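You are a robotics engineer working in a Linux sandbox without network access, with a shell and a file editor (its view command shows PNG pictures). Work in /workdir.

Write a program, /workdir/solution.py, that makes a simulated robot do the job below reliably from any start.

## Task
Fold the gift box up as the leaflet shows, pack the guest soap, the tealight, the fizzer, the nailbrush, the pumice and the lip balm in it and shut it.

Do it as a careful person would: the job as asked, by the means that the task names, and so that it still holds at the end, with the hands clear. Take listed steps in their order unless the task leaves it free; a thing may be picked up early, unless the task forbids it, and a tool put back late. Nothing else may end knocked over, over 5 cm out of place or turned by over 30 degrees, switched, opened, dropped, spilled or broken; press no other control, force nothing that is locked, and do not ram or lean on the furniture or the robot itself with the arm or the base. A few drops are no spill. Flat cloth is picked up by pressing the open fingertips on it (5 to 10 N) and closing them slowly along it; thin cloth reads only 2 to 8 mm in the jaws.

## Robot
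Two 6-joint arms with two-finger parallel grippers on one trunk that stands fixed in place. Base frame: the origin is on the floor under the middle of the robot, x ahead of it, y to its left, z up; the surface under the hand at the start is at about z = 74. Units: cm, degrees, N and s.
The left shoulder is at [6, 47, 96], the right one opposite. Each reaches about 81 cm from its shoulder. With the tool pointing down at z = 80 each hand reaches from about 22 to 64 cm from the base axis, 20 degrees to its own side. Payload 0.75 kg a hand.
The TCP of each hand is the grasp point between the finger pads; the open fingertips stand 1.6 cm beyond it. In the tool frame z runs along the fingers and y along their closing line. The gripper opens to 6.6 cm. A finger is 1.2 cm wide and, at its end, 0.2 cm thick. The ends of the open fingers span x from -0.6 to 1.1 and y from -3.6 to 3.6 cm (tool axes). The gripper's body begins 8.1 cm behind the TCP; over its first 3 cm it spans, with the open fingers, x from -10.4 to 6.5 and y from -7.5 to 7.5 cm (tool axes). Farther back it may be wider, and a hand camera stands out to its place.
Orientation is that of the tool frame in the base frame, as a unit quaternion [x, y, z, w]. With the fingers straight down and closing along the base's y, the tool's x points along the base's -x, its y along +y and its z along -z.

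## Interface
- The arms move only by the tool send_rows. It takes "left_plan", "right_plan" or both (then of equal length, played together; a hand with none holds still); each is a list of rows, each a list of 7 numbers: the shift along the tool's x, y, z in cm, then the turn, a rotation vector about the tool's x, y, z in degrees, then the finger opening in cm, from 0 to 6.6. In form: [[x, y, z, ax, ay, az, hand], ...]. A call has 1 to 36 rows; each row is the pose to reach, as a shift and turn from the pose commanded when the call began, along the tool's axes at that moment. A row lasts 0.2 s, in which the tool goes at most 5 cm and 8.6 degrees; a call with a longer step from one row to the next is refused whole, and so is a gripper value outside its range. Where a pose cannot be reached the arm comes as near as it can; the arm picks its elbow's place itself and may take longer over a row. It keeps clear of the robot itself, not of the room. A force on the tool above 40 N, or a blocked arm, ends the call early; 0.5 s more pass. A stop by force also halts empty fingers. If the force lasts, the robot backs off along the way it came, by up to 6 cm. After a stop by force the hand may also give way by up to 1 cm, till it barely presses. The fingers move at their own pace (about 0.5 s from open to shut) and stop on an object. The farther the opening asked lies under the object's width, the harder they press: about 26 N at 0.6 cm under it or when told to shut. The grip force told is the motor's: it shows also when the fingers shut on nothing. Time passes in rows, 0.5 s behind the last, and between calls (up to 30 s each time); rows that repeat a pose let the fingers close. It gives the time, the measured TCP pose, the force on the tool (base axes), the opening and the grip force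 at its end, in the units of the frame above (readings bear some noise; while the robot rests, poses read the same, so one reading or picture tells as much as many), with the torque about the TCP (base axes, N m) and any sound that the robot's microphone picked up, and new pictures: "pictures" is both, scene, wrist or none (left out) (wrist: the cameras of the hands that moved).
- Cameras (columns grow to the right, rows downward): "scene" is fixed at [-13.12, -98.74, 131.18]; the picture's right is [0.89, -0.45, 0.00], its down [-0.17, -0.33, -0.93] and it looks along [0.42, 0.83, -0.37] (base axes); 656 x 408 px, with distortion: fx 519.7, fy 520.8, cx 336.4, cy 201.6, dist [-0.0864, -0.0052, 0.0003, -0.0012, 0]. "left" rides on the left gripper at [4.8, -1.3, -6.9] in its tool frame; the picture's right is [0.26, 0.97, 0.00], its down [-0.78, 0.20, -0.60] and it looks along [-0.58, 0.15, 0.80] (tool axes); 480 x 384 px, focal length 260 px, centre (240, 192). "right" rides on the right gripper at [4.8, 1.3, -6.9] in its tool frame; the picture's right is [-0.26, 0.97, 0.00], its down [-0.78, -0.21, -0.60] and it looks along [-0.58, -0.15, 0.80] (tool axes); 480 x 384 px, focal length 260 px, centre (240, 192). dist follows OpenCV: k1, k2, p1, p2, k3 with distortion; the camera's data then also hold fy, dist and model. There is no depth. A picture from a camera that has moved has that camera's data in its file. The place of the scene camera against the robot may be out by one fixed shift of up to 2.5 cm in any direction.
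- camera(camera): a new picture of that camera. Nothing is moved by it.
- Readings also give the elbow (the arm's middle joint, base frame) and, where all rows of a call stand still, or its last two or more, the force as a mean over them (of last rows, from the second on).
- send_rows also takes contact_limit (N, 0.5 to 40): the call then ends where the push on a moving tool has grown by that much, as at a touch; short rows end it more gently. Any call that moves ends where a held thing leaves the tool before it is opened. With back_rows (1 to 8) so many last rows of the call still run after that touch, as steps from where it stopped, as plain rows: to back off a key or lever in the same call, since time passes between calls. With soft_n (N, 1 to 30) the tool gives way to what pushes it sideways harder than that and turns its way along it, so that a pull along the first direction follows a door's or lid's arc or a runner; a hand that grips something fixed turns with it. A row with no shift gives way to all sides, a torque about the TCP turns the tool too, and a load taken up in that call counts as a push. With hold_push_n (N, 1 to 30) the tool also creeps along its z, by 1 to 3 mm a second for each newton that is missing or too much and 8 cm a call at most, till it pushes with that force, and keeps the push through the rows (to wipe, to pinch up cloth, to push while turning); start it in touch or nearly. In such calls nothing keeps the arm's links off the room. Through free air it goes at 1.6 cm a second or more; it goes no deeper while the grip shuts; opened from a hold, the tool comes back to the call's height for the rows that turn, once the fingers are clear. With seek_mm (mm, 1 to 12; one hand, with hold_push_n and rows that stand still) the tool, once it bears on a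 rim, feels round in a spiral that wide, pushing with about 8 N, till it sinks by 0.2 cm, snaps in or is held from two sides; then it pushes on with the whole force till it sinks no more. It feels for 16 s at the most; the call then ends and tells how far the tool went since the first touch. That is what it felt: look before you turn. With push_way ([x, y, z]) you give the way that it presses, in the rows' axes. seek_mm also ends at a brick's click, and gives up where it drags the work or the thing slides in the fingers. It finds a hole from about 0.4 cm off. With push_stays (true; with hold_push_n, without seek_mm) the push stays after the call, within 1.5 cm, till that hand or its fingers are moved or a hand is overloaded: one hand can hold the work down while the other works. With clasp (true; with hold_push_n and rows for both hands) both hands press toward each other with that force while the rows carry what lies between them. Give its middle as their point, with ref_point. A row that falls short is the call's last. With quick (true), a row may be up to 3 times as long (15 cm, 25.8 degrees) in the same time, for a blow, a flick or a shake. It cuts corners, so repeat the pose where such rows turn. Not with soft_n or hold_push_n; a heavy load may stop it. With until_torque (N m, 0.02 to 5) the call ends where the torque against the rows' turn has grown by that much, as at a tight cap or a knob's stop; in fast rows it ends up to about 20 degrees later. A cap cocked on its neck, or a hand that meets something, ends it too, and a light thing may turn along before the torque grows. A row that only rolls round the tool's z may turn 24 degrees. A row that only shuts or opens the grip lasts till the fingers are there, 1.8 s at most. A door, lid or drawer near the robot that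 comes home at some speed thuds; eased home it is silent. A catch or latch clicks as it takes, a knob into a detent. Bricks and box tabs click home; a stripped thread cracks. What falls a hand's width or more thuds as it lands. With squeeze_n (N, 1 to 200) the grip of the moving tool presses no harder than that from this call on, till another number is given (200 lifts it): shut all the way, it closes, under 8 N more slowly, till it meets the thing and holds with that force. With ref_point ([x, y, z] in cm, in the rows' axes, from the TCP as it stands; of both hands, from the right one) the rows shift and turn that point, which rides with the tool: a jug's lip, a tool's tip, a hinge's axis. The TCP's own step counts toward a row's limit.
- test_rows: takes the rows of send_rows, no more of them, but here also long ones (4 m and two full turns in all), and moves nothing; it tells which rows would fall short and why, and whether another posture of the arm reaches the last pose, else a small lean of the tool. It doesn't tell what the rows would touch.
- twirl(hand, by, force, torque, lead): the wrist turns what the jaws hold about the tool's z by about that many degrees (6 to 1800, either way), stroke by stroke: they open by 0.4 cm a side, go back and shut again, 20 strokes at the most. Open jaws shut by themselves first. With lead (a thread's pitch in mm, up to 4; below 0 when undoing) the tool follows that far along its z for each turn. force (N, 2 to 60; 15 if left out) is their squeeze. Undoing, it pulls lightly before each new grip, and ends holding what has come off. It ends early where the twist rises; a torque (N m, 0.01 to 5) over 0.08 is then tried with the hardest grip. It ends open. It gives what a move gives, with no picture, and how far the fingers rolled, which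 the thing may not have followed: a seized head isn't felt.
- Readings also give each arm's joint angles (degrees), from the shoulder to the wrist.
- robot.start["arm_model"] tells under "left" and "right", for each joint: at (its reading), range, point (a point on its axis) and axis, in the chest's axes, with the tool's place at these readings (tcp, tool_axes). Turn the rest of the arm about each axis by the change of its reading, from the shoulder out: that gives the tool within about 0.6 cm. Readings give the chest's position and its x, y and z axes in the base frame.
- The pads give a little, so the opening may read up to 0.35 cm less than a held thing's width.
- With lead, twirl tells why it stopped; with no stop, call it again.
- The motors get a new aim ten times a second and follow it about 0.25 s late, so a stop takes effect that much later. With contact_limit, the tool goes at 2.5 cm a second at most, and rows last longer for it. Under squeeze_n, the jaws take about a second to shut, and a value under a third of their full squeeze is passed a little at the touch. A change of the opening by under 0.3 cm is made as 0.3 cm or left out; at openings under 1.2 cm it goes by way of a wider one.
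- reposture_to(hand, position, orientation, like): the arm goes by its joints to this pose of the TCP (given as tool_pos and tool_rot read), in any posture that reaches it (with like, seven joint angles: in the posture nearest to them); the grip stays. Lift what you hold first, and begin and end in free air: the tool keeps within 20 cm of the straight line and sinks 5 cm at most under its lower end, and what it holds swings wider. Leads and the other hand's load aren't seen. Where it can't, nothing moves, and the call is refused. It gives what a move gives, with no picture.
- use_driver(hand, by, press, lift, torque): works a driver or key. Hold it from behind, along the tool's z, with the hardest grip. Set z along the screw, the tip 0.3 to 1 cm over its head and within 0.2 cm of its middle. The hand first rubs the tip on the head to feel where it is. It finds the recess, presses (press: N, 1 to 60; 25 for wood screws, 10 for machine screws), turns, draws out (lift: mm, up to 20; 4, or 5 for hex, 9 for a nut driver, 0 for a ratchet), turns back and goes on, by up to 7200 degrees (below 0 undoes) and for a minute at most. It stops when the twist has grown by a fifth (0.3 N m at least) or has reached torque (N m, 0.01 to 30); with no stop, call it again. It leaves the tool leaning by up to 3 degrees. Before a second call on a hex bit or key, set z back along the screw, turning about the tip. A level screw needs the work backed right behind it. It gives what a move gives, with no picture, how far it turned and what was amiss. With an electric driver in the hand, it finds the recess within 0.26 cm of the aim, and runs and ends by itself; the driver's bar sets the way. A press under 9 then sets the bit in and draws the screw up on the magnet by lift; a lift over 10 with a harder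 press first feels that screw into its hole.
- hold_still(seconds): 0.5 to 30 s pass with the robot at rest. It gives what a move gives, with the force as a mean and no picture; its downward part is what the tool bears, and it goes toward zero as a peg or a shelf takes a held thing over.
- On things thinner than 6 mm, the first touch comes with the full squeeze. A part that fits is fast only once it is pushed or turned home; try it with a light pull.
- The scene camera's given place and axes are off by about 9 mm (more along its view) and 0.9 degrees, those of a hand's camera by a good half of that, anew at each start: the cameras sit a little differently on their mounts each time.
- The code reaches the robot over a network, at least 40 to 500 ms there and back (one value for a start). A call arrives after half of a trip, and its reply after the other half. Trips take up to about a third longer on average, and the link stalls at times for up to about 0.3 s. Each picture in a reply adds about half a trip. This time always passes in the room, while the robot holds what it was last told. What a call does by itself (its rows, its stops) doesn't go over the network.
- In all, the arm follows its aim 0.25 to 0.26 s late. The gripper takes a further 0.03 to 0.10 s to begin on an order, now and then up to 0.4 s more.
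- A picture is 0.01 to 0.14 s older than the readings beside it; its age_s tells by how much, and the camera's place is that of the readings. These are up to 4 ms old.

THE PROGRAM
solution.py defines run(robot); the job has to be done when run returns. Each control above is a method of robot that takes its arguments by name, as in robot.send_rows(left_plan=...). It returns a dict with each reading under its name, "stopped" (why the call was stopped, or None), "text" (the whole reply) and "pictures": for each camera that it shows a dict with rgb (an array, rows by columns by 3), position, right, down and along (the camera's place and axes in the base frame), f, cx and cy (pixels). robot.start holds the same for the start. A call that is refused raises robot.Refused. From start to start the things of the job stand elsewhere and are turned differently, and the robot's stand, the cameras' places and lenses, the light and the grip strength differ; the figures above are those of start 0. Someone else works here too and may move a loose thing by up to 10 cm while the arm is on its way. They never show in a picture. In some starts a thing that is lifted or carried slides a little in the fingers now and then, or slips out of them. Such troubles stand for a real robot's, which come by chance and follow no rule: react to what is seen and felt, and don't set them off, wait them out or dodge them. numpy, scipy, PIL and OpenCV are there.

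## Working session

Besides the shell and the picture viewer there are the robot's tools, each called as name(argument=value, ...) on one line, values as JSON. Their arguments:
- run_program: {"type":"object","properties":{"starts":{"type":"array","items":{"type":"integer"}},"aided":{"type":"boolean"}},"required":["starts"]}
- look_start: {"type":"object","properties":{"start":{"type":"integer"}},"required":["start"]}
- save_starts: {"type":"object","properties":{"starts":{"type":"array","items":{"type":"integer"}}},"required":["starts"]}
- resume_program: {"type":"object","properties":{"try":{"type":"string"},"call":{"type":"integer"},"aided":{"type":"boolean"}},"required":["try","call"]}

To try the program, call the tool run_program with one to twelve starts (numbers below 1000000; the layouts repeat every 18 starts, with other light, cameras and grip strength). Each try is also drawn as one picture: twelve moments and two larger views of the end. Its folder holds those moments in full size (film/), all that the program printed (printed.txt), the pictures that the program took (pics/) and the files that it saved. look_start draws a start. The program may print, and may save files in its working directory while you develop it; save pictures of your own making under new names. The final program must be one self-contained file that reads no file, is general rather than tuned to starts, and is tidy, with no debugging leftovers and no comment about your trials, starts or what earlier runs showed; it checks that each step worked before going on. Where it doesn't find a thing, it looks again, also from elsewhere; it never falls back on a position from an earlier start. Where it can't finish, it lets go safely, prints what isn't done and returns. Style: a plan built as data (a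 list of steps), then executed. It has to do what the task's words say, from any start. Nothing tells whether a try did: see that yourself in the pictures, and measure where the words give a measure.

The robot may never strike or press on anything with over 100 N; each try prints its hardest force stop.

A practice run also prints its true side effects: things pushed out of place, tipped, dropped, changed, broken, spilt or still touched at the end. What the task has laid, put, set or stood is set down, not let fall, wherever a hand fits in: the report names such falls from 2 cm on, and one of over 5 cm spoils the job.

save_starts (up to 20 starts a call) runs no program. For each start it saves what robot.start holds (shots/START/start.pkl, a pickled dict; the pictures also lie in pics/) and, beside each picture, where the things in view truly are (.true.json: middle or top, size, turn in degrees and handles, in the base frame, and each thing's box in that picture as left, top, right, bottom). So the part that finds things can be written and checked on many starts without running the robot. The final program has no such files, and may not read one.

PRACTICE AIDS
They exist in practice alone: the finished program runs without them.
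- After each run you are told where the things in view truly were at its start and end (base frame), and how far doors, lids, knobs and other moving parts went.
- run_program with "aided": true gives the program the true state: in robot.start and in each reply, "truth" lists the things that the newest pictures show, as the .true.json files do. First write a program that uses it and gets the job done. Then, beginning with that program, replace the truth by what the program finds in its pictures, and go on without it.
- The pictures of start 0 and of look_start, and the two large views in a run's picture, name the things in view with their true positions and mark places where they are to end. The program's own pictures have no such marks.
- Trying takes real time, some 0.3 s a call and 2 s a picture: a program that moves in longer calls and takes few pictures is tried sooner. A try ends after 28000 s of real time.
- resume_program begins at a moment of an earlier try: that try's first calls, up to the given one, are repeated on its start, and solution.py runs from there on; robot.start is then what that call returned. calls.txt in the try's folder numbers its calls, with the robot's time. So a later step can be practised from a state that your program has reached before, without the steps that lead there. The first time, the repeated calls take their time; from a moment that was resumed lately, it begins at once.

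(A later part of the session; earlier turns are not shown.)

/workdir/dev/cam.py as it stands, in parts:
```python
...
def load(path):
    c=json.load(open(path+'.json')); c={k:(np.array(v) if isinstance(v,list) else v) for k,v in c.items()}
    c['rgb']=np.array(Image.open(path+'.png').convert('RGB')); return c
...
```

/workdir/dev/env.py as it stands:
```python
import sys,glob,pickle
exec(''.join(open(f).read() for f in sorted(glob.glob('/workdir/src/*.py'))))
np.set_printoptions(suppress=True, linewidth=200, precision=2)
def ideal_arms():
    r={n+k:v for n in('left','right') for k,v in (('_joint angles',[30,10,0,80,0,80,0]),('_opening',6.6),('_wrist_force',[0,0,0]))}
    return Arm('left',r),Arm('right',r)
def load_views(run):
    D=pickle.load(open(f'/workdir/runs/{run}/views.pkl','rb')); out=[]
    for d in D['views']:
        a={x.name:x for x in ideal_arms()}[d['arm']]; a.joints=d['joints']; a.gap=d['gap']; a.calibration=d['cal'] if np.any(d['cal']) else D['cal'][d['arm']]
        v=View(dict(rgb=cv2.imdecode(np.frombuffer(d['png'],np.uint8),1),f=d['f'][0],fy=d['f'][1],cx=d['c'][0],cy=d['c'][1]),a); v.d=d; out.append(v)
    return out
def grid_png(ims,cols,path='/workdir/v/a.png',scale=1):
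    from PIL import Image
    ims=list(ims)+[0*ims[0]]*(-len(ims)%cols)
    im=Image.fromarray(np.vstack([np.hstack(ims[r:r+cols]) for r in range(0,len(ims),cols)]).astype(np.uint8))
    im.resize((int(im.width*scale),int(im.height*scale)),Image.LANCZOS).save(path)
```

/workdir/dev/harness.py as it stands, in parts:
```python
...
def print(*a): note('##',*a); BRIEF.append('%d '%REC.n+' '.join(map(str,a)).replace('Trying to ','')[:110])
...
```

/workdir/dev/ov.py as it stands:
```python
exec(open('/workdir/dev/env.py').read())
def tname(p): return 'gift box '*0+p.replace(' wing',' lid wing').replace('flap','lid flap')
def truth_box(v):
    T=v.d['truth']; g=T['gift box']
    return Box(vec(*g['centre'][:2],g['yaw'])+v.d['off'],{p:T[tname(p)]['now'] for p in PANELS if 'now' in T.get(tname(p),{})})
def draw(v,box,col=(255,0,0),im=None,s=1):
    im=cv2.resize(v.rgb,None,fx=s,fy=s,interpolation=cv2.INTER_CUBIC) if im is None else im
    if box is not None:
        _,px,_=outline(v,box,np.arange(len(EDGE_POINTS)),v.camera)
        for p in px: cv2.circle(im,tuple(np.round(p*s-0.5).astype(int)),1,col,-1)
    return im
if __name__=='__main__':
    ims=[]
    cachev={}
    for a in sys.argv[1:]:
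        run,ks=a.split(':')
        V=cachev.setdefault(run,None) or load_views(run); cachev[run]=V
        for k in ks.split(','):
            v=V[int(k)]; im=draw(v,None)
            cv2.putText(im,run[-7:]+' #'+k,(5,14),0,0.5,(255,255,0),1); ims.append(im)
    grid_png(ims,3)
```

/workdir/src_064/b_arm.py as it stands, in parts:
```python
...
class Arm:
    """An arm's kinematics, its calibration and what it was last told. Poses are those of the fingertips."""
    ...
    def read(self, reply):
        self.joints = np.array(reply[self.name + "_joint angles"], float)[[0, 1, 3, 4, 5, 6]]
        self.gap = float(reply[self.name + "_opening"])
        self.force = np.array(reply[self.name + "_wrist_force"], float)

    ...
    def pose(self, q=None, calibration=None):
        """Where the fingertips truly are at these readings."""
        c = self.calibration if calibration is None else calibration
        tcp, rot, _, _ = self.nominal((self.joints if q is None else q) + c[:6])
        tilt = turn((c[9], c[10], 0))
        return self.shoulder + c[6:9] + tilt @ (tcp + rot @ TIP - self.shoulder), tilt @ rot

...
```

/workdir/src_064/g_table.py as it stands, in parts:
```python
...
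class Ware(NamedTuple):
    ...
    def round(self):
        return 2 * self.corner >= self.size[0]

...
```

```bash
cd /workdir && cat src/b_arm.py src/c_hands.py src/h_stroke.py; grep -n "def handling" -A25 src/i_folds.py
```

```text
# ---------------------------------------------------------------- the arms

UPPER_ARM = vec(6, 0, 30)
FOREARM = 30.0
WRIST_TO_TCP = 20.0
TIP = vec(0.4, 0, 1.6)
WIDE_OPEN = 6.6
JOINT_RANGE = np.array([[-170, 170], [-100, 68], [19, 172], [-168, 168], [10, 120], [-168, 168]])
JOINT_FRICTION = vec(0.27, 0.74, 0.48, 0.25, 0.13, 0.35)
JOINT_SAG = vec(0, 1.6, 0.53, 0.48, 0.3, 0)
JOINT_GIVE = vec(0.85, 0.25, 0.15, 0.5, 0.25, 1.0)
# Joint offsets, shift and tilt of the shoulder, shift and turn of the camera on its mount.
CALIBRATION_SPREAD = vec(1.5, 1.5, 1.5, 4, 3, 4, 0.8, 0.8, 0.8, 0.5, 0.5, 0.5, 0.5, 0.6, 0.4, 0.4, 0.4)


class Arm:
    """An arm's kinematics, its calibration and what it was last told. Poses are those of the fingertips."""

    def __init__(self, name, reply):
        self.name = name
        self.sign = 1 if name == "right" else -1
        self.shoulder = vec(6, -47 * self.sign, 96)
        self.calibration = np.zeros(len(CALIBRATION_SPREAD))
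        self.opening = WIDE_OPEN
        self.steady = False
        self.read(reply)
        self.take_up()

    def read(self, reply):
        self.joints = np.array(reply[self.name + "_joint angles"], float)[[0, 1, 3, 4, 5, 6]]
        self.gap = float(reply[self.name + "_opening"])
        self.force = np.array(reply[self.name + "_wrist_force"], float)

    def take_up(self):
        """Go on from the readings, where the command is not known."""
        self.aim = self.joints.copy()
        self.drag = np.zeros(6)
        self.command = self.nominal(self.joints - self.sag(self.joints))[:2]
        self.known = False

    def nominal(self, q):
        """TCP, tool axes, elbow and wrist of the ideal arm."""
        upper = rot_z(self.sign * q[0]) @ rot_y(q[1])
        elbow = self.shoulder + upper @ UPPER_ARM
        fore = upper @ rot_y(q[2])
        wrist = elbow + FOREARM * fore[:, 2]
        rot = fore @ rot_z(self.sign * q[3]) @ rot_y(q[4]) @ rot_z(self.sign * q[5])
        return wrist + WRIST_TO_TCP * rot[:, 2], rot, elbow, wrist

    def pose(self, q=None, calibration=None):
        """Where the fingertips truly are at these readings."""
        c = self.calibration if calibration is None else calibration
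        tcp, rot, _, _ = self.nominal((self.joints if q is None else q) + c[:6])
        tilt = turn((c[9], c[10], 0))
        return self.shoulder + c[6:9] + tilt @ (tcp + rot @ TIP - self.shoulder), tilt @ rot

    @property
    def goal(self):
        return self.pose(self.aim)

    def mount(self, calibration=None):
        """The camera's place and axes, from the fingertips."""
        c = self.calibration if calibration is None else calibration
        s = self.sign
        axes = np.array([[-0.2565 * s, -0.775, -0.5775], [0.9665, -0.2058 * s, -0.1531 * s], [0, -0.5975, 0.8019]])
        return vec(4.8, 1.3 * s, -6.9) - TIP + c[11:14], turn(c[14:17]) @ axes

    def camera(self, q, calibration=None):
        tip, rot = self.pose(q, calibration)
        place, axes = self.mount(calibration)
        return tip + rot @ place, rot @ axes

    def reach(self, tips, rots):
        """The readings at which the fingertips have these poses, and how far inside its range each lies."""
        c = self.calibration
        tilt = turn((c[9], c[10], 0))
        rots = tilt.T @ np.asarray(rots)
        wrist = (np.asarray(tips) - self.shoulder - c[6:9]) @ tilt - rots @ (TIP + WRIST_TO_TCP * UP)
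        upper = np.linalg.norm(UPPER_ARM)
        crank = np.arctan2(UPPER_ARM[0], UPPER_ARM[2])
        stretch = (np.sum(wrist ** 2, -1) - upper ** 2 - FOREARM ** 2) / (2 * upper * FOREARM)
        bend = np.arccos(np.clip(stretch, -1, 1))
        azimuth = np.arctan2(wrist[..., 1], wrist[..., 0])
        rise = (np.arctan2(np.hypot(wrist[..., 0], wrist[..., 1]), wrist[..., 2])
                - np.arctan2(FOREARM * np.sin(bend), upper + FOREARM * np.cos(bend)))
        ca, sa, cp, sp = np.cos(azimuth), np.sin(azimuth), np.cos(rise + bend), np.sin(rise + bend)
        fore = np.stack([np.stack([ca * cp, sa * cp, -sp], -1), np.stack([-sa, ca, 0 * ca], -1),
                         np.stack([ca * sp, sa * sp, cp], -1)], -2)
        m = fore @ rots
        q = np.degrees(np.stack([self.sign * azimuth, rise - crank, bend + crank,
                                 self.sign * np.arctan2(m[..., 1, 2], m[..., 0, 2]),
                                 np.arccos(np.clip(m[..., 2, 2], -1, 1)),
                                 self.sign * np.arctan2(m[..., 2, 1], -m[..., 2, 0])], -1)) - c[:6]
        margin = np.minimum(q - JOINT_RANGE[:, 0], JOINT_RANGE[:, 1] - q).min(-1)
        return q, margin - 100 * np.maximum(stretch - 1, 0)

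    def sag(self, q):
        """How far the weight of the arm turns each joint past its command."""
        _, rot, elbow, wrist = self.nominal(q)
        base = rot_z(self.sign * q[0])
        fore = base @ rot_y(q[1] + q[2])
        hand = 9 * rot[:, 2]

        def moment(axis, lever):
            return lever[0] * axis[1] - lever[1] * axis[0]

        beyond_elbow = 1.3 * (wrist - elbow) + 0.9 * hand
        return JOINT_SAG * vec(0, moment(base[:, 1], 2.1 * (elbow - self.shoulder) + beyond_elbow) / 100,
                               moment(base[:, 1], beyond_elbow) / 50,
                               self.sign * moment(fore[:, 2], hand) / 9,
                               moment((fore @ rot_z(self.sign * q[3]))[:, 1], hand) / 9, 0)

    def pressing(self, tip, rot, force):
        """The pose to aim at so that the soft arm bears on what it touches here with this force."""
        q = self.reach(tip, rot)[0]
        return self.pose(q + self.give(q) @ force)

    def give(self, q):
        """How far each joint yields to a newton along each axis at the fingertips."""
        levers = np.array([self.pose(q + step)[0] for step in 0.01 * np.eye(6)]) - self.pose(q)[0]
        return JOINT_GIVE[:, None] * levers / np.radians(0.01) / 100

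    def softness(self):
        """How far the fingertips now yield to a newton along each axis."""
        return np.column_stack([self.pose(self.joints + step)[0] - self.pose()[0] for step in self.give(self.joints).T])

    def order(self, q):
        """Aim at these readings: the command makes up for sag and for friction the way each joint turns."""
        if not self.steady:
            self.drag = np.clip(self.drag + (q - self.aim) / (0.3 * JOINT_FRICTION), -1, 1)
        self.aim = q
        self.command = self.nominal(q - self.sag(q) + JOINT_FRICTION * self.drag)[:2]
        return self.command


HAND_CORNERS = np.array([(x, y, z) for x, y in ((-10.8, 2.5), (-10.8, -2.5), (6.1, 2.5), (6.1, -2.5), (-2, 7.5), (2, 7.5),
                                                (-2, -7.5), (2, -7.5)) for z in (-9.7, -13)] + [(0, 3.5, 0), (0, -3.5, 0)])


def between(a, b, count):
    """Poses from just after a up to b, along a straight line."""
    spin = turn_vector(a[1].T @ b[1])
    return [(a[0] + (b[0] - a[0]) * t, a[1] @ turn(spin * t)) for t in np.arange(1, count + 1) / count]


class Hands:
    """Plays paths of both arms as rows and keeps the last reply."""

    def __init__(self, robot):
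        self.robot = robot
        self.reply = robot.start
        self.clicks = 0
        self.left, self.right = self.arms = [Arm(name, robot.start) for name in ("left", "right")]

    def other(self, arm):
        return self.left if arm is self.right else self.right

    def take(self, reply):
        self.reply = reply
        self.clicks += reply["text"].count("click")
        for arm in self.arms:
            arm.read(reply)

    def anchor(self, arm):
        """Make the arm's command known by giving it outright; where that is refused, it waits for freer air."""
        if arm.known:
            return
        tcp, rot = arm.order(arm.aim)
        like = np.insert(arm.aim, 2, 0)
        with suppress(self.robot.Refused):
            self.take(self.robot.reposture_to(hand=arm.name, position=tcp.tolist(), like=like.tolist(),
                                              orientation=Rotation.from_matrix(rot).as_quat().tolist()))
            arm.known = True

    def line(self, arm, poses, speed, start=None):
        """Rows (readings, opening) through poses (tip, axes[, opening]) at a speed in cm a second."""
        rows = []
        last, opening = (arm.goal, arm.opening) if start is None else (arm.pose(start[0]), start[1])
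        for pose in poses:
            count = int(np.ceil(max(np.linalg.norm(pose[0] - last[0]) / min(0.2 * speed, 2.5),
                                    np.linalg.norm(turn_vector(last[1].T @ pose[1])) / 5, 1) - 1e-6))
            steps = between(last, pose, count)
            q, margin = arm.reach([s[0] for s in steps], [s[1] for s in steps])
            if margin.min() < -4:
                raise Failed("the %s arm can't reach %s" % (arm.name, np.round(pose[0], 1)))
            openings = np.linspace(opening, pose[2] if len(pose) > 2 else opening, count + 1)[1:]
            rows += zip(q, openings)
            last, opening = pose, openings[-1]
        return rows

    def swing(self, arm, q, opening, above=TABLE + 7):
        """Rows that take the joints evenly to these readings, with the shoulder raised to stay above a height."""
        begin = arm.aim

        def lowest(joints):
            tip, rot = arm.pose(joints)
            return tip[2] + (HAND_CORNERS @ rot[2]).min()

        def course(t, lift):
            return begin + (q - begin) * t - vec(0, lift * np.sin(np.pi * t), 0, 0, 0, 0)

        times = np.linspace(0, 1, 9)
        above = min(above, lowest(begin), lowest(q)) - 0.1
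        lift = next((k for k in range(0, 30, 2) if all(lowest(course(t, k)) > above for t in times)), 30)
        poses = [arm.nominal(course(t, lift))[:2] for t in times]
        pace = max(max(np.linalg.norm(b[0] - a[0]) / 4.5, np.linalg.norm(turn_vector(a[1].T @ b[1])) / 13)
                   for a, b in zip(poses, poses[1:]))
        count = int(np.ceil(max(8 * pace, np.abs(q - begin).max() / 14, 1)))
        return [(course(t, lift), opening) for t in np.arange(1, count + 1) / count]

    def follow(self, arm, course, opening):
        """Rows along a course of joint readings, as few as the pace allows."""
        poses = [arm.nominal(q)[:2] for q in course]
        pace = max(max(np.linalg.norm(b[0] - a[0]) / 4.5, np.linalg.norm(turn_vector(a[1].T @ b[1])) / 13)
                   for a, b in zip(poses, poses[1:]))
        count = int(np.ceil(max((len(course) - 1) * pace, np.abs(course[-1] - course[0]).max() / 14, 1)))
        times, known = np.arange(1, count + 1) / count, np.linspace(0, 1, len(course))
        return [(np.array([np.interp(t, known, joint) for joint in np.transpose(course)]), opening) for t in times]

    def play(self, plans, rest=0, **options):
        """Play the rows of one or both arms together; rest adds still rows. Says whether all were played."""
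        plans = {arm: rows for arm, rows in plans.items() if rows}
        if not plans:
            return True
        length = max(map(len, plans.values())) + rest
        plans = {arm: rows + rows[-1:] * (length - len(rows)) for arm, rows in plans.items()}
        pictures = options.pop("pictures", None)
        for first in range(0, length, 36):
            call = dict(options)
            if pictures and first + 36 >= length:
                call["pictures"] = pictures
            for arm, rows in plans.items():
                last = tcp, rot = arm.command
                call[arm.name + "_plan"] = plan = []
                for q, opening in rows[first:first + 36]:
                    now = arm.order(q)
                    if (np.linalg.norm(now[0] - last[0]) > 4.9
                            or np.linalg.norm(turn_vector(last[1].T @ now[1])) > 8.4):
                        call["quick"] = True
                    plan.append([*map(float, rot.T @ (now[0] - tcp)), *map(float, turn_vector(rot.T @ now[1])),
                                 float(np.clip(opening, 0, WIDE_OPEN))])
                    last, arm.opening = now, opening
            self.take(self.robot.send_rows(**call))
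            if self.reply["stopped"] or "out of reach" in self.reply["text"]:
                for arm in self.arms if self.reply["stopped"] else plans:
                    arm.take_up()
                return False
        return True

    def move(self, arm, poses, speed=8.0, **options):
        return self.play({arm: self.line(arm, poses, speed)}, **options)

    def view(self, arm):
        """What the arm's camera sees now."""
        picture = self.reply.get("pictures", {}).get(arm.name)
        if picture is None:
            picture = self.robot.camera(camera=arm.name)["pictures"][arm.name]
        return View(picture, arm)



# ---------------------------------------------------------------- strokes: fingertip paths with forces

NONE = np.zeros(3)


class Touch(NamedTuple):
    """A fingertip's place on a path, the box as it is then, the force, the way into what is touched, the opening,
    the hand's turn from that of the stroke, and how far up the finger the card may bear."""
    point: np.ndarray
    box: Box
    force: np.ndarray = NONE
    into: np.ndarray = -UP
    opening: float = 0.0
    pitch: np.ndarray = np.eye(3)
    span: float = 0.0

    def harder(self, extra):
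        return self._replace(force=self.force + extra * unit(self.force))


class Stroke(NamedTuple):
    """A path, the turns of the hand that may do it, the way its working finger faces (none if both work alike),
    the panels it works on, by how much the fingers may be short of room, and the range that each joint wants spare."""
    touches: list
    turns: np.ndarray
    facing: np.ndarray = UP
    panels: tuple = ()
    slack: float = 1e-3
    spare: float = 28.0

    def pose(self, touch, turns):
        """The fingertips' pose at a touch, for one turn of the hand or many."""
        side = -np.sign(turns[..., 1] @ self.facing)[..., None]
        rots = touch.pitch @ turns
        x, y, z = np.moveaxis(touch.into @ rots, -1, 0)
        thick = np.maximum(y * side[..., 0], 0) if touch.opening > 0 else np.abs(y)
        flank = np.maximum(0.21 * x, -0.35 * x) + 0.41 * thick - z
        bulge = 0.47 * np.abs(x) + 0.26 * thick + touch.span * np.maximum(flank, 0)
        return touch.point - side * rots[..., 1] * touch.opening / 2 - touch.into * bulge[..., None], rots


def ramps(facing, tilts, yaws=(0,), spins=range(-50, 51, 5)):
    """Turns of the hand in which the inner face of a finger looks a level way, tilted up like a ramp."""
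    down = [np.array([[0, s, 0], [s, 0, 0], [0, 0, -1]]) for s in (1, -1)]
    return np.array([rot_z(heading(facing) + yaw) @ rot_y(-tilt) @ rot_x(spin) @ hand
                     for tilt in tilts for yaw in yaws for spin in spins for hand in down])


def pointers(leans, toward=(1, 0), spread=180):
    """Turns of the hand in which the fingers lean toward a level way, give or take a spread."""
    return np.array([leaning(heading(toward) + azimuth, lean, roll) for lean in leans
                     for azimuth in np.arange(-spread, spread + 1, 15) for roll in range(-180, 180, 20)])


def swept(stroke, turn_of_hand, arm=None):
    """The balls of a hand along a stroke; with an arm, where it is told to be as it presses."""
    balls = []
    for touch in stroke.touches:
        pose, shape = stroke.pose(touch, turn_of_hand), hand_balls(touch.opening)
        pose = arm.pressing(*pose, touch.force) if arm and touch.force.any() else pose
        balls.append(np.column_stack([placed(shape, *pose), shape[:, 3]]))
    return np.concatenate(balls)


def rank(arm, stroke, things):
    """The turns of the hand in which an arm can do a stroke, best first, with how good each is (0 to 1)."""
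    turns, worth = stroke.turns, np.ones(len(stroke.turns))
    for touch in stroke.touches:
        worth = np.minimum(worth, arm.reach(*stroke.pose(touch, turns))[1] / (0.9 * stroke.spare) - 0.11)
    for touch in stroke.touches:
        turns, worth = turns[worth > 0], worth[worth > 0]
        fine, rough = room(*stroke.pose(touch, turns), touch.opening, touch.box.blocks() + things,
                           touch.box.blocks(stroke.panels) + things)
        worth = np.minimum(worth, np.minimum((fine / stroke.slack + 1) / 2, rough / 2))
    turns, worth = turns[worth > 0], worth[worth > 0]
    order = np.argsort(-worth, kind="stable")
    return turns[order], worth[order]


def cast(arms, work, holds, things):
    """Share a stroke and one of some holds, the earlier the better, out between the arms.
    Gives the worth, the working arm, both hands' turns and the hold."""
    best = 0, None, None, None, None
    for arm, other in (arms, arms[::-1]):
        turns, worth = rank(arm, work, things)
        paths = {}
        for place, hold in enumerate(holds):
            liking = 0.8 ** place
            if not len(turns) or liking * worth[0] <= best[0]:
                break
            held, held_worth = rank(other, hold, things)
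            shape = hand_balls(hold.touches[-1].opening)
            balls = placed(shape, *hold.pose(hold.touches[-1], held))
            for k in np.unique(np.geomspace(1, len(turns), 16).astype(int) - 1):
                if not len(held) or liking * worth[k] <= best[0]:
                    break
                if k not in paths:
                    paths[k] = np.concatenate([swept(work, turns[k]), swept(work, turns[k], arm) - (0, 0, 0, 1.5)])
                gaps = (cdist(balls.reshape(-1, 3), paths[k][:, :3]) - paths[k][:, 3]).min(1).reshape(len(held), -1)
                both = liking * np.minimum(np.minimum(held_worth, worth[k]), (gaps - shape[:, 3]).min(1) / 3)
                if both.max() > best[0]:
                    best = both.max(), arm, turns[k], held[both.argmax()], hold
    return best
277:def handling(box, point, turns, opening):
278-    """The fingers come down on both sides of a point of a floor."""
279-    return Stroke([Touch(point + rise * UP, box, opening=opening) for rise in (8.5, 3, 0.35)], turns, NONE, (), 0.5, 14)
```

```bash
cd /workdir && cat > dev/t1.py <<'E'
exec(open('/workdir/dev/env.py').read())
import pickle
L=pickle.load(open('runs/065_start77/log.pkl','rb'))
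for e in L:
    if e['n'] in (417,418,419,420,427,428,429,430,431,436,437,443,444,464,465):
        r=e['reply']; kw=e['kw']
        side='right' if 'right_plan' in kw else 'left'
        print(e['n'],side,len(kw[side+'_plan']),np.round(kw[side+'_plan'][-1],2),{k:v for k,v in kw.items() if 'plan' not in k},'pos',r[side+'_tool_pos'],'F',r[side+'_wrist_force'],'gap',r[side+'_opening'],'gf',r[side+'_finger_force'],'q',r[side+'_joint angles'], r['time'])
        if e['n'] in (429,430): print(r['text'])
        a=Arm(side,r); a.calibration=e['arms'][side]['cal']; p,R=a.pose(); print('    tip',p.round(2),'z-axis',R[:,2].round(2),'y',R[:,1].round(2),'goal',a.pose(e['arms'][side]['aim'])[0].round(2))
E
python dev/t1.py; python dev/ov.py 065_start77:109,110,111,112
```

```text
417 right 9 [-20.23   0.73  17.42  -7.6    0.29  57.41   5.6 ] {'pictures': 'wrist', 'quick': True} pos [50.61, -13.73, 83.5] F [-13.5, -11.0, 0.7] gap 5.74 gf 0.2 q [37.7, 49.4, 0.0, 55.3, -2.8, 75.4, 95.5] 1083.2
    tip [ 50.44 -13.86  82.43] z-axis [-0.  0. -1.] y [ 0.85  0.53 -0.  ] goal [ 50.33 -13.73  82.5 ]
418 right 1 [ 0.51 -0.44 -0.12  0.34 -0.02 -0.46  5.6 ] {} pos [50.28, -13.53, 83.09] F [11.1, 8.4, -0.1] gap 5.74 gf 0.1 q [38.1, 49.4, 0.0, 56.0, -2.8, 74.8, 95.9] 1084.5
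    tip [ 50.11 -13.62  82.08] z-axis [-0.  0. -1.] y [ 0.85  0.53 -0.  ] goal [ 50.2  -13.67  82.5 ]
419 right 8 [ 0.21 -0.3   8.7   0.6   0.02 -0.29  5.6 ] {} pos [50.3, -13.64, 75.42] F [-2.0, -0.1, 4.6] gap 5.71 gf 0.1 q [38.0, 56.1, 0.0, 58.4, -3.0, 65.8, 95.9] 1086.8
    tip [ 50.14 -13.74  74.38] z-axis [-0. -0. -1.] y [ 0.85  0.53 -0.  ] goal [ 50.2  -13.67  74.35]
420 right 8 [-0.    0.    0.    0.    0.   -0.    0.01] {'squeeze_n': 10} pos [50.34, -13.59, 75.41] F [5.0, 4.1, 5.7] gap 3.14 gf 8.3 q [38.0, 56.0, 0.0, 58.5, -2.9, 65.4, 95.9] 1091.2
    tip [ 50.22 -13.64  74.43] z-axis [ 0.  0. -1.] y [0.85 0.53 0.  ] goal [ 50.2  -13.67  74.35]
427 right 21 [  22.88    2.26    2.09   38.35   -6.12 -175.43    6.4 ] {'pictures': 'wrist', 'quick': True} pos [29.27, -34.48, 83.16] F [1.8, 0.6, 4.7] gap 6.6 gf 0.1 q [9.6, 1.9, 0.0, 143.1, 41.3, 40.0, 64.1] 1110.5
    tip [ 29.8  -33.59  82.64] z-axis [-0.01  0.46 -0.89] y [ 1.   -0.   -0.01] goal [ 30.14 -33.47  82.71]
428 right 1 [ 0.45 -0.13 -0.06 -0.28  0.08 -0.15  6.4 ] {} pos [29.2, -34.32, 83.09] F [4.6, 0.2, -0.9] gap 6.6 gf 0.0 q [10.1, 1.9, 0.0, 143.3, 41.5, 39.5, 64.2] 1111.7
    tip [ 29.72 -33.44  82.55] z-axis [-0.    0.46 -0.89] y [ 1.    0.   -0.01] goal [ 30.   -33.33  82.71]
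429 right 8 [-3.34  0.45  7.32 -0.03  0.62 -0.78  6.4 ] {} pos [29.11, -34.09, 75.38] F [-11.4, -7.5, 22.5] gap 6.43 gf 0.0 q [10.0, 19.9, 0.0, 144.0, 64.6, 28.8, 36.0] 1114.1
time: 1114.1
left_tool_pos: [40.8, 31.23, 109.98]
left_tool_rot: [0.083, 0.987, -0.043, 0.128]
left_wrist_force: [0.7, 0.1, 0.3]
left_mean force: [0.28, -0.03, 0.3]
left_wrist_torque: [0.0, 0.03, -0.02]
left_opening: 6.58
left_finger_force: 0.1
left_joint angles: [24.5, -5.6, 0.0, 90.2, -0.2, 79.9, 14.9]
left_elbow: [8.69, 45.68, 126.39]
right_tool_pos: [29.11, -34.09, 75.38]
right_tool_rot: [0.671, 0.707, 0.151, -0.166]
right_wrist_force: [-11.4, -7.5, 22.5]
right_mean force: [-10.68, -6.08, 18.51]
right_wrist_torque: [-0.14, -0.64, -0.21]
right_opening: 6.43
right_finger_force: 0.0
right_joint angles: [10.0, 19.9, 0.0, 144.0, 64.6, 28.8, 36.0]
right_elbow: [21.58, -44.21, 122.21]
right joints allow a turn about the tool's z of: [140.0, -210.0]
chest position: [-0.06, 0.01, 96.01]
chest axes: [[1.0, 0.0, 0.0005], [0.0, 1.0, -0.0001], [-0.0005, 0.0001, 1.0]]
    tip [ 29.83 -33.37  74.74] z-axis [-0.    0.46 -0.89] y [ 1.    0.01 -0.  ] goal [ 30.   -33.33  74.56]
430 right 8 [ 0.   -0.    0.    0.    0.    0.    0.01] {'squeeze_n': 10} pos [29.52, -34.02, 75.4] F [-4.0, -3.0, 15.3] gap 4.9 gf 7.1 q [10.0, 20.1, 0.0, 143.5, 64.9, 28.8, 36.4] 1121.3
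time: 1121.3
left_tool_pos: [40.8, 31.23, 109.99]
left_tool_rot: [0.083, 0.987, -0.043, 0.128]
left_wrist_force: [-0.4, -0.3, 0.5]
left_mean force: [0.23, -0.23, 0.04]
left_wrist_torque: [0.0, -0.02, 0.06]
left_opening: 6.58
left_finger_force: 0.0
left_joint angles: [24.5, -5.6, 0.0, 90.2, -0.2, 79.9, 14.9]
left_elbow: [8.69, 45.68, 126.39]
right_tool_pos: [29.52, -34.02, 75.4]
right_tool_rot: [0.674, 0.703, 0.153, -0.165]
right_wrist_force: [-4.0, -3.0, 15.3]
right_mean force: [-7.09, -5.47, 16.27]
right_wrist_torque: [-0.01, 0.0, -0.11]
right_opening: 4.9
right_finger_force: 7.1
right_joint angles: [10.0, 20.1, 0.0, 143.5, 64.9, 28.8, 36.4]
right_elbow: [21.71, -44.2, 122.1]
right joints allow a turn about the tool's z of: [140.0, -210.0]
chest position: [-0.04, 0.01, 96.01]
chest axes: [[1.0, 0.0, 0.0002], [0.0, 1.0, -0.0001], [-0.0002, 0.0001, 1.0]]
    tip [ 30.22 -33.29  74.75] z-axis [ 0.    0.46 -0.89] y [ 1. -0.  0.] goal [ 30.   -33.33  74.56]
431 right 9 [-0.09  0.16 -6.68 -0.93 -0.05  0.48  5.9 ] {'squeeze_n': 200} pos [29.4, -36.89, 80.62] F [-0.4, 1.3, -6.8] gap 5.9 gf 0.2 q [3.6, 7.2, 0.0, 144.3, 45.1, 37.5, 52.7] 1124.0
    tip [ 30.01 -36.09  80.06] z-axis [-0.    0.46 -0.89] y [ 1. -0. -0.] goal [ 30.2  -36.06  80.08]
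436 right 8 [-3.1   0.55  7.16 -0.4   0.69 -0.72  6.4 ] {} pos [29.35, -34.19, 75.38] F [-11.0, -6.9, 21.6] gap 6.43 gf 0.1 q [9.6, 20.1, 0.0, 143.6, 64.1, 29.0, 36.4] 1136.5
    tip [ 30.06 -33.5   74.72] z-axis [-0.    0.46 -0.89] y [ 1.  0. -0.] goal [ 30.   -33.33  74.56]
437 right 8 [ 0.   -0.    0.    0.    0.   -0.    0.01] {'squeeze_n': 10} pos [29.58, -34.13, 75.37] F [-6.3, -5.0, 16.9] gap 5.64 gf 7.4 q [9.6, 20.2, 0.0, 143.5, 65.1, 29.0, 36.0] 1143.6
    tip [ 30.26 -33.4   74.75] z-axis [ 0.    0.46 -0.89] y [ 1.   -0.01  0.  ] goal [ 30.   -33.33  74.56]
443 right 8 [-3.2   0.45  7.31 -0.13  0.62 -0.55  6.4 ] {} pos [29.1, -34.31, 75.37] F [-11.0, -8.6, 24.2] gap 6.46 gf 0.1 q [9.4, 20.0, 0.0, 144.2, 64.7, 29.0, 35.2] 1158.6
    tip [ 29.74 -33.59  74.69] z-axis [-0.    0.46 -0.89] y [ 1.    0.01 -0.  ] goal [ 29.93 -33.4   74.56]
444 right 8 [ 0.   -0.    0.    0.    0.    0.    0.01] {'squeeze_n': 10} pos [29.34, -34.25, 75.37] F [-8.5, -6.8, 22.1] gap 5.57 gf 9.2 q [9.5, 20.0, 0.0, 143.9, 65.3, 28.8, 35.5] 1165.7
    tip [ 30.1  -33.51  74.75] z-axis [ 0.01  0.46 -0.89] y [ 1.   -0.01  0.  ] goal [ 29.93 -33.4   74.56]
464 right 8 [-3.35  0.17  7.24 -0.05  0.62 -0.68  6.4 ] {} pos [29.19, -34.16, 75.37] F [-10.7, -8.7, 24.8] gap 6.34 gf 0.0 q [9.7, 20.0, 0.0, 143.9, 64.6, 29.0, 35.7] 1225.4
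    tip [ 29.9  -33.44  74.74] z-axis [-0.    0.46 -0.89] y [1.   0.01 0.  ] goal [ 30.   -33.33  74.56]
465 right 8 [ 0.   -0.    0.    0.    0.    0.    0.01] {'squeeze_n': 10} pos [29.18, -34.16, 75.37] F [-7.6, -8.8, 23.4] gap 6.31 gf 8.7 q [9.6, 20.1, 0.0, 144.0, 65.0, 29.0, 35.2] 1232.6
    tip [ 29.87 -33.46  74.7 ] z-axis [-0.    0.46 -0.89] y [1.   0.01 0.  ] goal [ 30.   -33.33  74.56]
```

```bash
cd /workdir && for s in 74 75 76 78 79 80 81 82 83 84 85; do echo "=== $s"; grep -E "##|!!|DROP" runs/065_start$s/log.txt | grep -v "TEST drop\|click\|thud" | sed 's/np.float64//g; s/  */ /g' | cut -c1-150; done
```

```text
=== 74
162 411 !! stopped in row 2 (left hand): the held thing left the tool; the commanded pose is now the []
356 928 DROP fizzer 0.6 hand [-9.4 -5. 8.7] now [-9.4 -4.6 5.7]
367 961 ## Trying to pack the fizzer: the fizzer is not in the fingers.
408 1066 DROP pumice 0.0 hand [-17.5 39.5 8.7] now [-17.3 39.7 0.9]
429 1127 DROP lip balm 1.0 hand [-4. -3.2 9.1] now [-4.2 -2.9 1.2]
=== 75
167 452 !! stopped in row 5 (left hand): the held thing left the tool; the commanded pose is now the []
168 454 !! stopped in row 5 (left hand): the held thing left the tool; the commanded pose is now the []
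169 456 !! stopped in row 5 (left hand): the held thing left the tool; the commanded pose is now the []
222 606 !! stopped in row 12 (left hand): the force on the tool passed its limit at 40 N (the reading []
222 606 ## Trying to fold the far wing of the lid: stopped in row 12 (left hand): the force on the tool passed its limit at 40 N (the readings are fro
376 1035 DROP guest soap 0.35 hand [ -7. -18.8 9. ] now [ -7.2 -19.1 0.9]
397 1092 DROP tealight 0.0 hand [ 0.3 -22.1 8.6] now [ -0.1 -22.1 0.8]
439 1209 DROP pumice 0.6 hand [-8.1 19.4 27.9] now [-23.5 27.8 0.9]
=== 76
368 976 DROP guest soap 0.35 hand [ -6.4 -22. 8.2] now [ -8. -20.9 0.9]
399 1056 DROP tealight 0.0 hand [ -2. -33.9 8.7] now [ -2.3 -33.9 0.8]
441 1164 DROP pumice 0.75 hand [-2.9 11.9 24.7] now None
491 1299 ## Trying to pack the pumice: the pumice does not lie still.
509 1351 ## Trying to pack the pumice: the pumice does not lie still.
=== 78
152 369 !! stopped in row 3 (left hand): the held thing left the tool; the commanded pose is now the []
154 373 !! stopped in row 2 (left hand): the held thing left the tool; the commanded pose is now the []
342 852 DROP tealight 0.88 hand [ 5.5 -2.3 8.8] now [ 5.4 -1.8 1.1]
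362 894 DROP fizzer 0.35 hand [-4.1 -9.3 8.6] now [ -5.7 -16.4 0.9]
412 1014 DROP lip balm 0.75 hand [-4.6 5.9 28.8] now [-3.8 -4.7 2.3]
454 1129 ## Trying to shut the lid: the lid does not stay shut.
464 1162 ## Trying to shut the lid: the lid does not stay shut.
=== 79
175 415 !! stopped in row 3 (left hand): the held thing left the tool; the commanded pose is now the []
354 848 DROP tealight 0.75 hand [ 7.9 -3.1 8.7] now [ 6. -3.1 1.1]
375 895 DROP fizzer 0.6 hand [-4.2 -4.7 8.6] now [-4.8 -4.4 1.2]
424 1014 DROP lip balm 0.35 hand [ 1. 21.5 19.4] now [ 3.9 31.3 2. ]
449 1070 ## Trying to pack the lip balm: the lip balm is not found.
466 1112 ## Trying to pack the lip balm: the lip balm is not found.
483 1153 ## Trying to pack the lip balm: the lip balm is not found.
500 1196 ## Trying to pack the lip balm: the lip balm is not found.
524 1258 ## Trying to pack the lip balm: the lip balm is not in the fingers.
=== 80
161 442 !! stopped in row 3 (left hand): the held thing left the tool; the commanded pose is now the []
350 956 DROP guest soap 0.35 hand [-10.4 -24.3 8.4] now [-12.7 -24.5 0.9]
379 1025 !! stopped in row 5 (left hand): the held thing left the tool; the commanded pose is now the []
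379 1025 ## Trying to pack the guest soap: stopped in row 5 (left hand): the held thing left the tool; the commanded pose is now the measured one.
422 1130 DROP nailbrush 0.75 hand [-2.9 10.2 22.9] now None
446 1197 ## Trying to pack the nailbrush: no way is found to move the nailbrush.
465 1253 ## Trying to pack the nailbrush: no way is found to move the nailbrush.
473 1278 ## Trying to pack the nailbrush: the nailbrush does not lie still.
477 1291 ## Trying to pack the nailbrush: no way is found to move the nailbrush.
484 1316 ## Trying to pack the nailbrush: no way is found to move the nailbrush.
=== 81
164 413 !! stopped in row 3 (right hand): the held thing left the tool; the commanded pose is now the []
166 417 !! stopped in row 4 (right hand): the held thing left the tool; the commanded pose is now the []
326 819 !! ['the right wrist leant on something, up to 5 N']
327 824 !! ['the right wrist leant on something, up to 5 N']
376 958 DROP tealight 0.0 hand [-14.5 19.7 9. ] now [-14.4 19.7 0.8]
395 1008 ## Trying to pack the tealight: the box has moved.
403 1032 ## Trying to pack the tealight: the tealight is not in the fingers.
408 1044 ## Trying to pack the tealight: no way is found to move the tealight.
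457 1171 DROP nailbrush 0.88 hand [ 2.8 -0.1 8.9] now [6. 3.1 1.2]
476 1218 !! stopped in row 5 (right hand): the held thing left the tool; the commanded pose is now the []
476 1218 ## Trying to pack the lip balm: stopped in row 5 (right hand): the held thing left the tool; the commanded pose is now the measured one.
489 1247 DROP lip balm 0.75 hand [ 1.9 -6.9 9. ] now [ 2.7 -4.5 2.2]
504 1288 ## Trying to pack the lip balm: the lip balm is not in the fingers.
513 1317 ## Trying to pack the lip balm: the lip balm is not in the fingers.
525 1354 ## Trying to pack the lip balm: the lip balm is not in the fingers.
534 1376 !! stopped in row 4 (left hand): the held thing left the tool; the commanded pose is now the []
534 1376 ## Trying to pack the lip balm: stopped in row 4 (left hand): the held thing left the tool; the commanded pose is now the measured one.
=== 82
164 428 !! stopped in row 3 (left hand): the held thing left the tool; the commanded pose is now the []
166 431 !! stopped in row 4 (left hand): the held thing left the tool; the commanded pose is now the []
167 434 !! stopped in row 4 (left hand): the held thing left the tool; the commanded pose is now the []
356 928 DROP fizzer 0.35 hand [-2.4 -8.8 8.6] now [ -3.8 -26.9 0.9]
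386 1008 DROP nailbrush 1.0 hand [-0.1 3.1 8.8] now [-0.1 3.1 1.2]
418 1094 DROP lip balm 0.75 hand [-9.6 5.1 21.8] now [-15. 5.3 0.9]
=== 83
157 413 !! stopped in row 3 (left hand): the held thing left the tool; the commanded pose is now the []
292 799 ## Trying to fold the near wing of the lid: the right wing stays flat.
369 1000 !! stopped in row 5 (left hand): the held thing left the tool; the commanded pose is now the []
369 1000 ## Trying to pack the guest soap: stopped in row 5 (left hand): the held thing left the tool; the commanded pose is now the measured one.
387 1047 ## Trying to pack the tealight: the tealight is not in the fingers.
398 1076 DROP tealight 0.35 hand [-5.8 -8.1 8.5] now [ -7.9 -11.7 1.9]
416 1125 ## Trying to pack the tealight: the tealight is not found.
432 1174 ## Trying to pack the tealight: the tealight is not found.
448 1220 ## Trying to pack the tealight: the tealight is not found.
464 1267 ## Trying to pack the tealight: the tealight is not found.
=== 84
153 391 !! stopped in row 3 (right hand): the held thing left the tool; the commanded pose is now the []
155 396 !! stopped in row 4 (right hand): the held thing left the tool; the commanded pose is now the []
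356 951 DROP tealight 1.0 hand [ 5. -2.3 8.7] now [ 5. -2.3 1.1]
376 1002 DROP fizzer 0.75 hand [ 6.1 5.6 21.4] now [5.4 3.4 1.2]
430 1144 DROP lip balm 0.88 hand [-2.4 -7. 8.9] now [-3. -1.6 1.2]
=== 85
344 820 !! stopped in row 5 (left hand): the held thing left the tool; the commanded pose is now the []
344 820 ## Trying to pack the guest soap: stopped in row 5 (left hand): the held thing left the tool; the commanded pose is now the measured one.
376 895 DROP fizzer 0.35 hand [-12. -4.9 8.2] now [-11.8 -1.3 0.9]
408 970 DROP nailbrush 1.0 hand [0. 2.9 9.1] now [0.1 2.4 1.2]
419 998 ## Trying to pack the nailbrush: the nailbrush does not lie still.
448 1068 !! stopped in row 5 (right hand): the held thing left the tool; the commanded pose is now the []
448 1068 ## Trying to pack the pumice: stopped in row 5 (right hand): the held thing left the tool; the commanded pose is now the measured one.
459 1097 DROP pumice 0.75 hand [-2.1 9.3 22.1] now [1.1 7.9 3. ]
520 1252 ## Trying to pack the pumice: the pumice is not in the fingers.
542 1304 ## Trying to pack the pumice: the pumice is not in the fingers.
552 1331 ## Trying to pack the pumice: the pumice is not in the fingers.
561 1357 ## Trying to pack the pumice: the pumice is not in the fingers.
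```

```bash
cd /workdir && sed -n '/== step 17/,$p' runs/065_start78/log.txt | sed 's/np.float64//g; s/  */ /g' | cut -c1-200; cat src/i_folds.py | sed -n '175,279p'
```

```text
427 1050 == step 17 shut the lid
429 1056 glance l #114 [(0.88)] err [-0.1 0.2 -0.4] | BAD WT 89/81 IW 89/98
433 1066 glance r #115 [(0.92)] err [-0.1 -0.2 -0.3] | FW=91 BAD WT 90/81 IW 89/98
433 1066 prepared right q [ -1. 10. 114. 47. 76. -24.] hold [ 48. 42. 88. 40. 36. -68.]
446 1104 glance r* #116 [(0.96)] BW=87~3 lid=88~3 err [0.1 0.2 0.1] | BW=87 LBE=90 LLW=90 lid=88 WT=83 BAD WT 90/83
450 1117 glance r* #117 [(0.99)] BW=88~2 lid=86~2 err [0.1 0.4 0. ] | LF=90
454 1129 glance r* #118 [(0.98)] BW=87~2 lid=86~2 err [0.1 0.4 0. ] | 
454 1129 ## Trying to shut the lid: the lid does not stay shut.
456 1135 glance r* #119 [(0.96)] err [ 0.2 0.2 -0.1] | BAD WT 89/83
460 1146 glance r* #120 [(0.98)] BW=88~2 lid=86~2 err [ 0.1 0.3 -0. ] | BAD WT 89/83
464 1162 glance r* #121 [(0.96)] BW=84~2 lid=89~2 err [ 0. 0.2 -0.2] | lid=87
464 1162 ## Trying to shut the lid: the lid does not stay shut.
466 1168 glance r* #122 [(0.73)] err [ 0.1 0.2 -0.1] | LF=91 BAD WT 89/83
470 1179 glance r* #123 [(0.89)] BW=82~2 lid=97~2 err [-0. 0.2 -0.3] | BW=88 lid=95 RS=90 BAD BW 82/88
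    state, rest, length = box.bent({"back wall": 90, "lid": lid, "flap": flap}), box.angles["flap"], PANELS["flap"].length
    end = state.on("flap", length, 0, -CARD / 2)
    below = min(np.interp(flap, (rest, 100), (0.8, 1.6)), end[2] - TABLE - 5.1)
    return Touch(end + box.way(0, 0.35 * below - away, 0.3 * away - below), state,
                 (not away) * torque("flap", flap, rest) / length * box.way(0, 0.95, 0.3), box.way(0, 1))


def under_lid(box, wall, lid, force, away=0.0):
    """Shut fingers with the lid's end on their back."""
    state = box.bent({"back wall": wall, "lid": lid})
    point = state.on("lid", PANELS["lid"].length, 0, -CARD / 2) + box.way(0, away - 1, -2.3)
    return Touch(np.maximum(point, (-np.inf, -np.inf, TABLE + 0.1)), state, force * state.frame("lid")[1][:, 2])


def hoisting(box, wing):
    """The fingers take a wing and swing the lid up by it, so that the back wall's crease bends and not the lid's."""
    facing = box.way(1, 0)

    def at(wall, opening, out=2.2, force=0.0):
        state = box.bent({"back wall": wall, "lid": box.angles["lid"] + force})
        axes = state.frame("lid")[1]
        return Touch(state.on(wing, out, 1.2) - facing * opening / 2, state, force * (axes[:, 2] + axes[:, 0]), -UP, opening,
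                     turn(0.5 * wall * facing))

    begin = box.angles["back wall"]
    touches = [at(begin, 3, 8), at(begin, 3), at(begin, 0.01)]
    touches += [at(wall, 0.01, force=2.5) for wall in np.linspace(begin + 8, 62, 6)]
    touches += [at(48, 0.01), at(32, 0.01), at(32, 3), at(32, 3, 8)]
    return Stroke(touches, ramps(facing, (0,), spins=range(-35, 36, 5)), facing, (wing,))


def uprighting(box):
    """The way up from where the lid rests: under its end and down its face, till the back wall stands."""
    wall, lid = box.angles["back wall"], box.angles["lid"]
    first = under_lid(box, wall, lid, 0, 3.5) if wall + lid < 60 else on_lid(box, wall, lid, 11.5, 0, 2)
    touches = [first._replace(point=first.point + box.way(0, 2, 8)), first]
    touches += [under_lid(box, slope - lid - 4, lid + 4, 1.5) for slope in (40, 54) if slope > wall + lid + 4]
    touches += [on_lid(box, slope - lid - 6, lid + 6, reach, force)
                for slope, reach, force in ((68, 11.5, 2), (78, 9, 2.5), (86, 7, 3)) if slope > wall + lid + 6]
    return touches + [on_lid(box, 90, lid + 10, 5, 4), on_lid(box, 90, max(lid + 14, 25), 4.5, 6)]


def raising(box):
    """Shut fingers raise the lid till the back wall stands, and let it sink back."""
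    touches = uprighting(box)
    touches += [on_lid(box, 75, 8, 7, 1), on_lid(box, 62, 6, 11.5, 0), under_lid(box, 42, 5, 0, 3)]
    touches.append(touches[-1]._replace(point=touches[-1].point + box.way(0, 2, 8)))
    return Stroke(touches, pointers((46, 52, 58), box.way(0, -1), 30), UP, ("lid", "flap"))


def steadying(box, x, force, states):
    """Shut fingers that press on the front wall's top from outside."""
    return Stroke(bearing(box, box.point(x, -7.25, 5.0), 5, force, states), pointers((32, 38, 44), box.way(0, 1), 45))


def lowering(box):
    """Shut fingers push the lid from behind till the back wall stands and the lid is half way down."""
    wall, lid = box.angles["back wall"], box.angles["lid"]
    if lid < 25:
        return uprighting(box) + [on_lid(box, 90, angle, reach, force)
                                  for angle, reach, force in ((35, 6, 5), (43, 8, 4), (47, 9.3, 3.5))]
    first, end = on_lid(box, wall, lid, 3, 0, 2), max(lid + 4, 47)
    return [first._replace(point=first.point + box.way(0, 2, 6)), first,
            *(on_lid(box, wall + share * (90 - wall), lid + share * (end - lid), 3, 5 * share)
              for share in np.linspace(0, 1, 5)), on_lid(box, 90, end, 6, 4), on_lid(box, 90, end, 9.3, 3.5)]


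def tucking(box, fold):
    """Touches on the lid and on its flap: the flap is folded back so far, and both go down till it is at the wall."""
    begin, rest = box.angles["lid"], box.angles["flap"]
    states = [(begin, flap, 0.5) for flap in np.linspace(rest, fold, 6)[1:]]
    states += [(lid, fold, 0.75) for lid in (60, 65, 70) if lid > begin + 2]
    pairs = []
    for lid, flap, share in states:
        tuck = on_flap(box, lid, flap)
        moment = np.cross(tuck.force, tuck.point - tuck.box.frame("lid")[0]) @ box.way(1, 0)
        pairs.append((pressing(box, lid, share * (torque("lid", lid) + moment) / 9), tuck))
    return pairs


def leaving(box):
    """Touches on the lid, which goes on down, and of the fingers that draw back from its flap."""
    return [(pressing(box, lid, 8.5), Touch(box.point(0, y, z), box, box.way(0, push), box.way(0, 1)))
            for lid, y, z, push in ((73, -5.2, 5.1, 7), (75, -5.3, 5.1, 7), (76, -5.7, 5.2, 6), (78, -6.1, 5.4, 5),
                                    (80, -6.6, 5.7, 3), (82, -7.4, 6.2, 0), (84, -9, 7.5, 0))]


def pressing(box, lid, force, away=0.0):
    return on_lid(box, 90, lid, 9, force, away)


def patting(box):
    """Shut fingers press the lid home, lightly, so that their tips do not catch in the card."""
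    touches = [pressing(box, 93, force, away) for force, away in ((0, 6), (0, 2.5), (3.5, 0), (0, 1), (0, 6))]
    return Stroke(touches, pointers((38, 46, 54)), UP, ("lid", "flap", "back wall"))


def shutting(box):
    touches = lowering(box) + [pressing(box, 60, 8), pressing(box, 77, 8)] + patting(box).touches[2:]
    return Stroke(touches, pointers((46, 52, 58), box.way(0, -1), 30), UP, ("lid", "flap", "back wall"))


def handling(box, point, turns, opening):
    """The fingers come down on both sides of a point of a floor."""
    return Stroke([Touch(point + rise * UP, box, opening=opening) for rise in (8.5, 3, 0.35)], turns, NONE, (), 0.5, 14)
```

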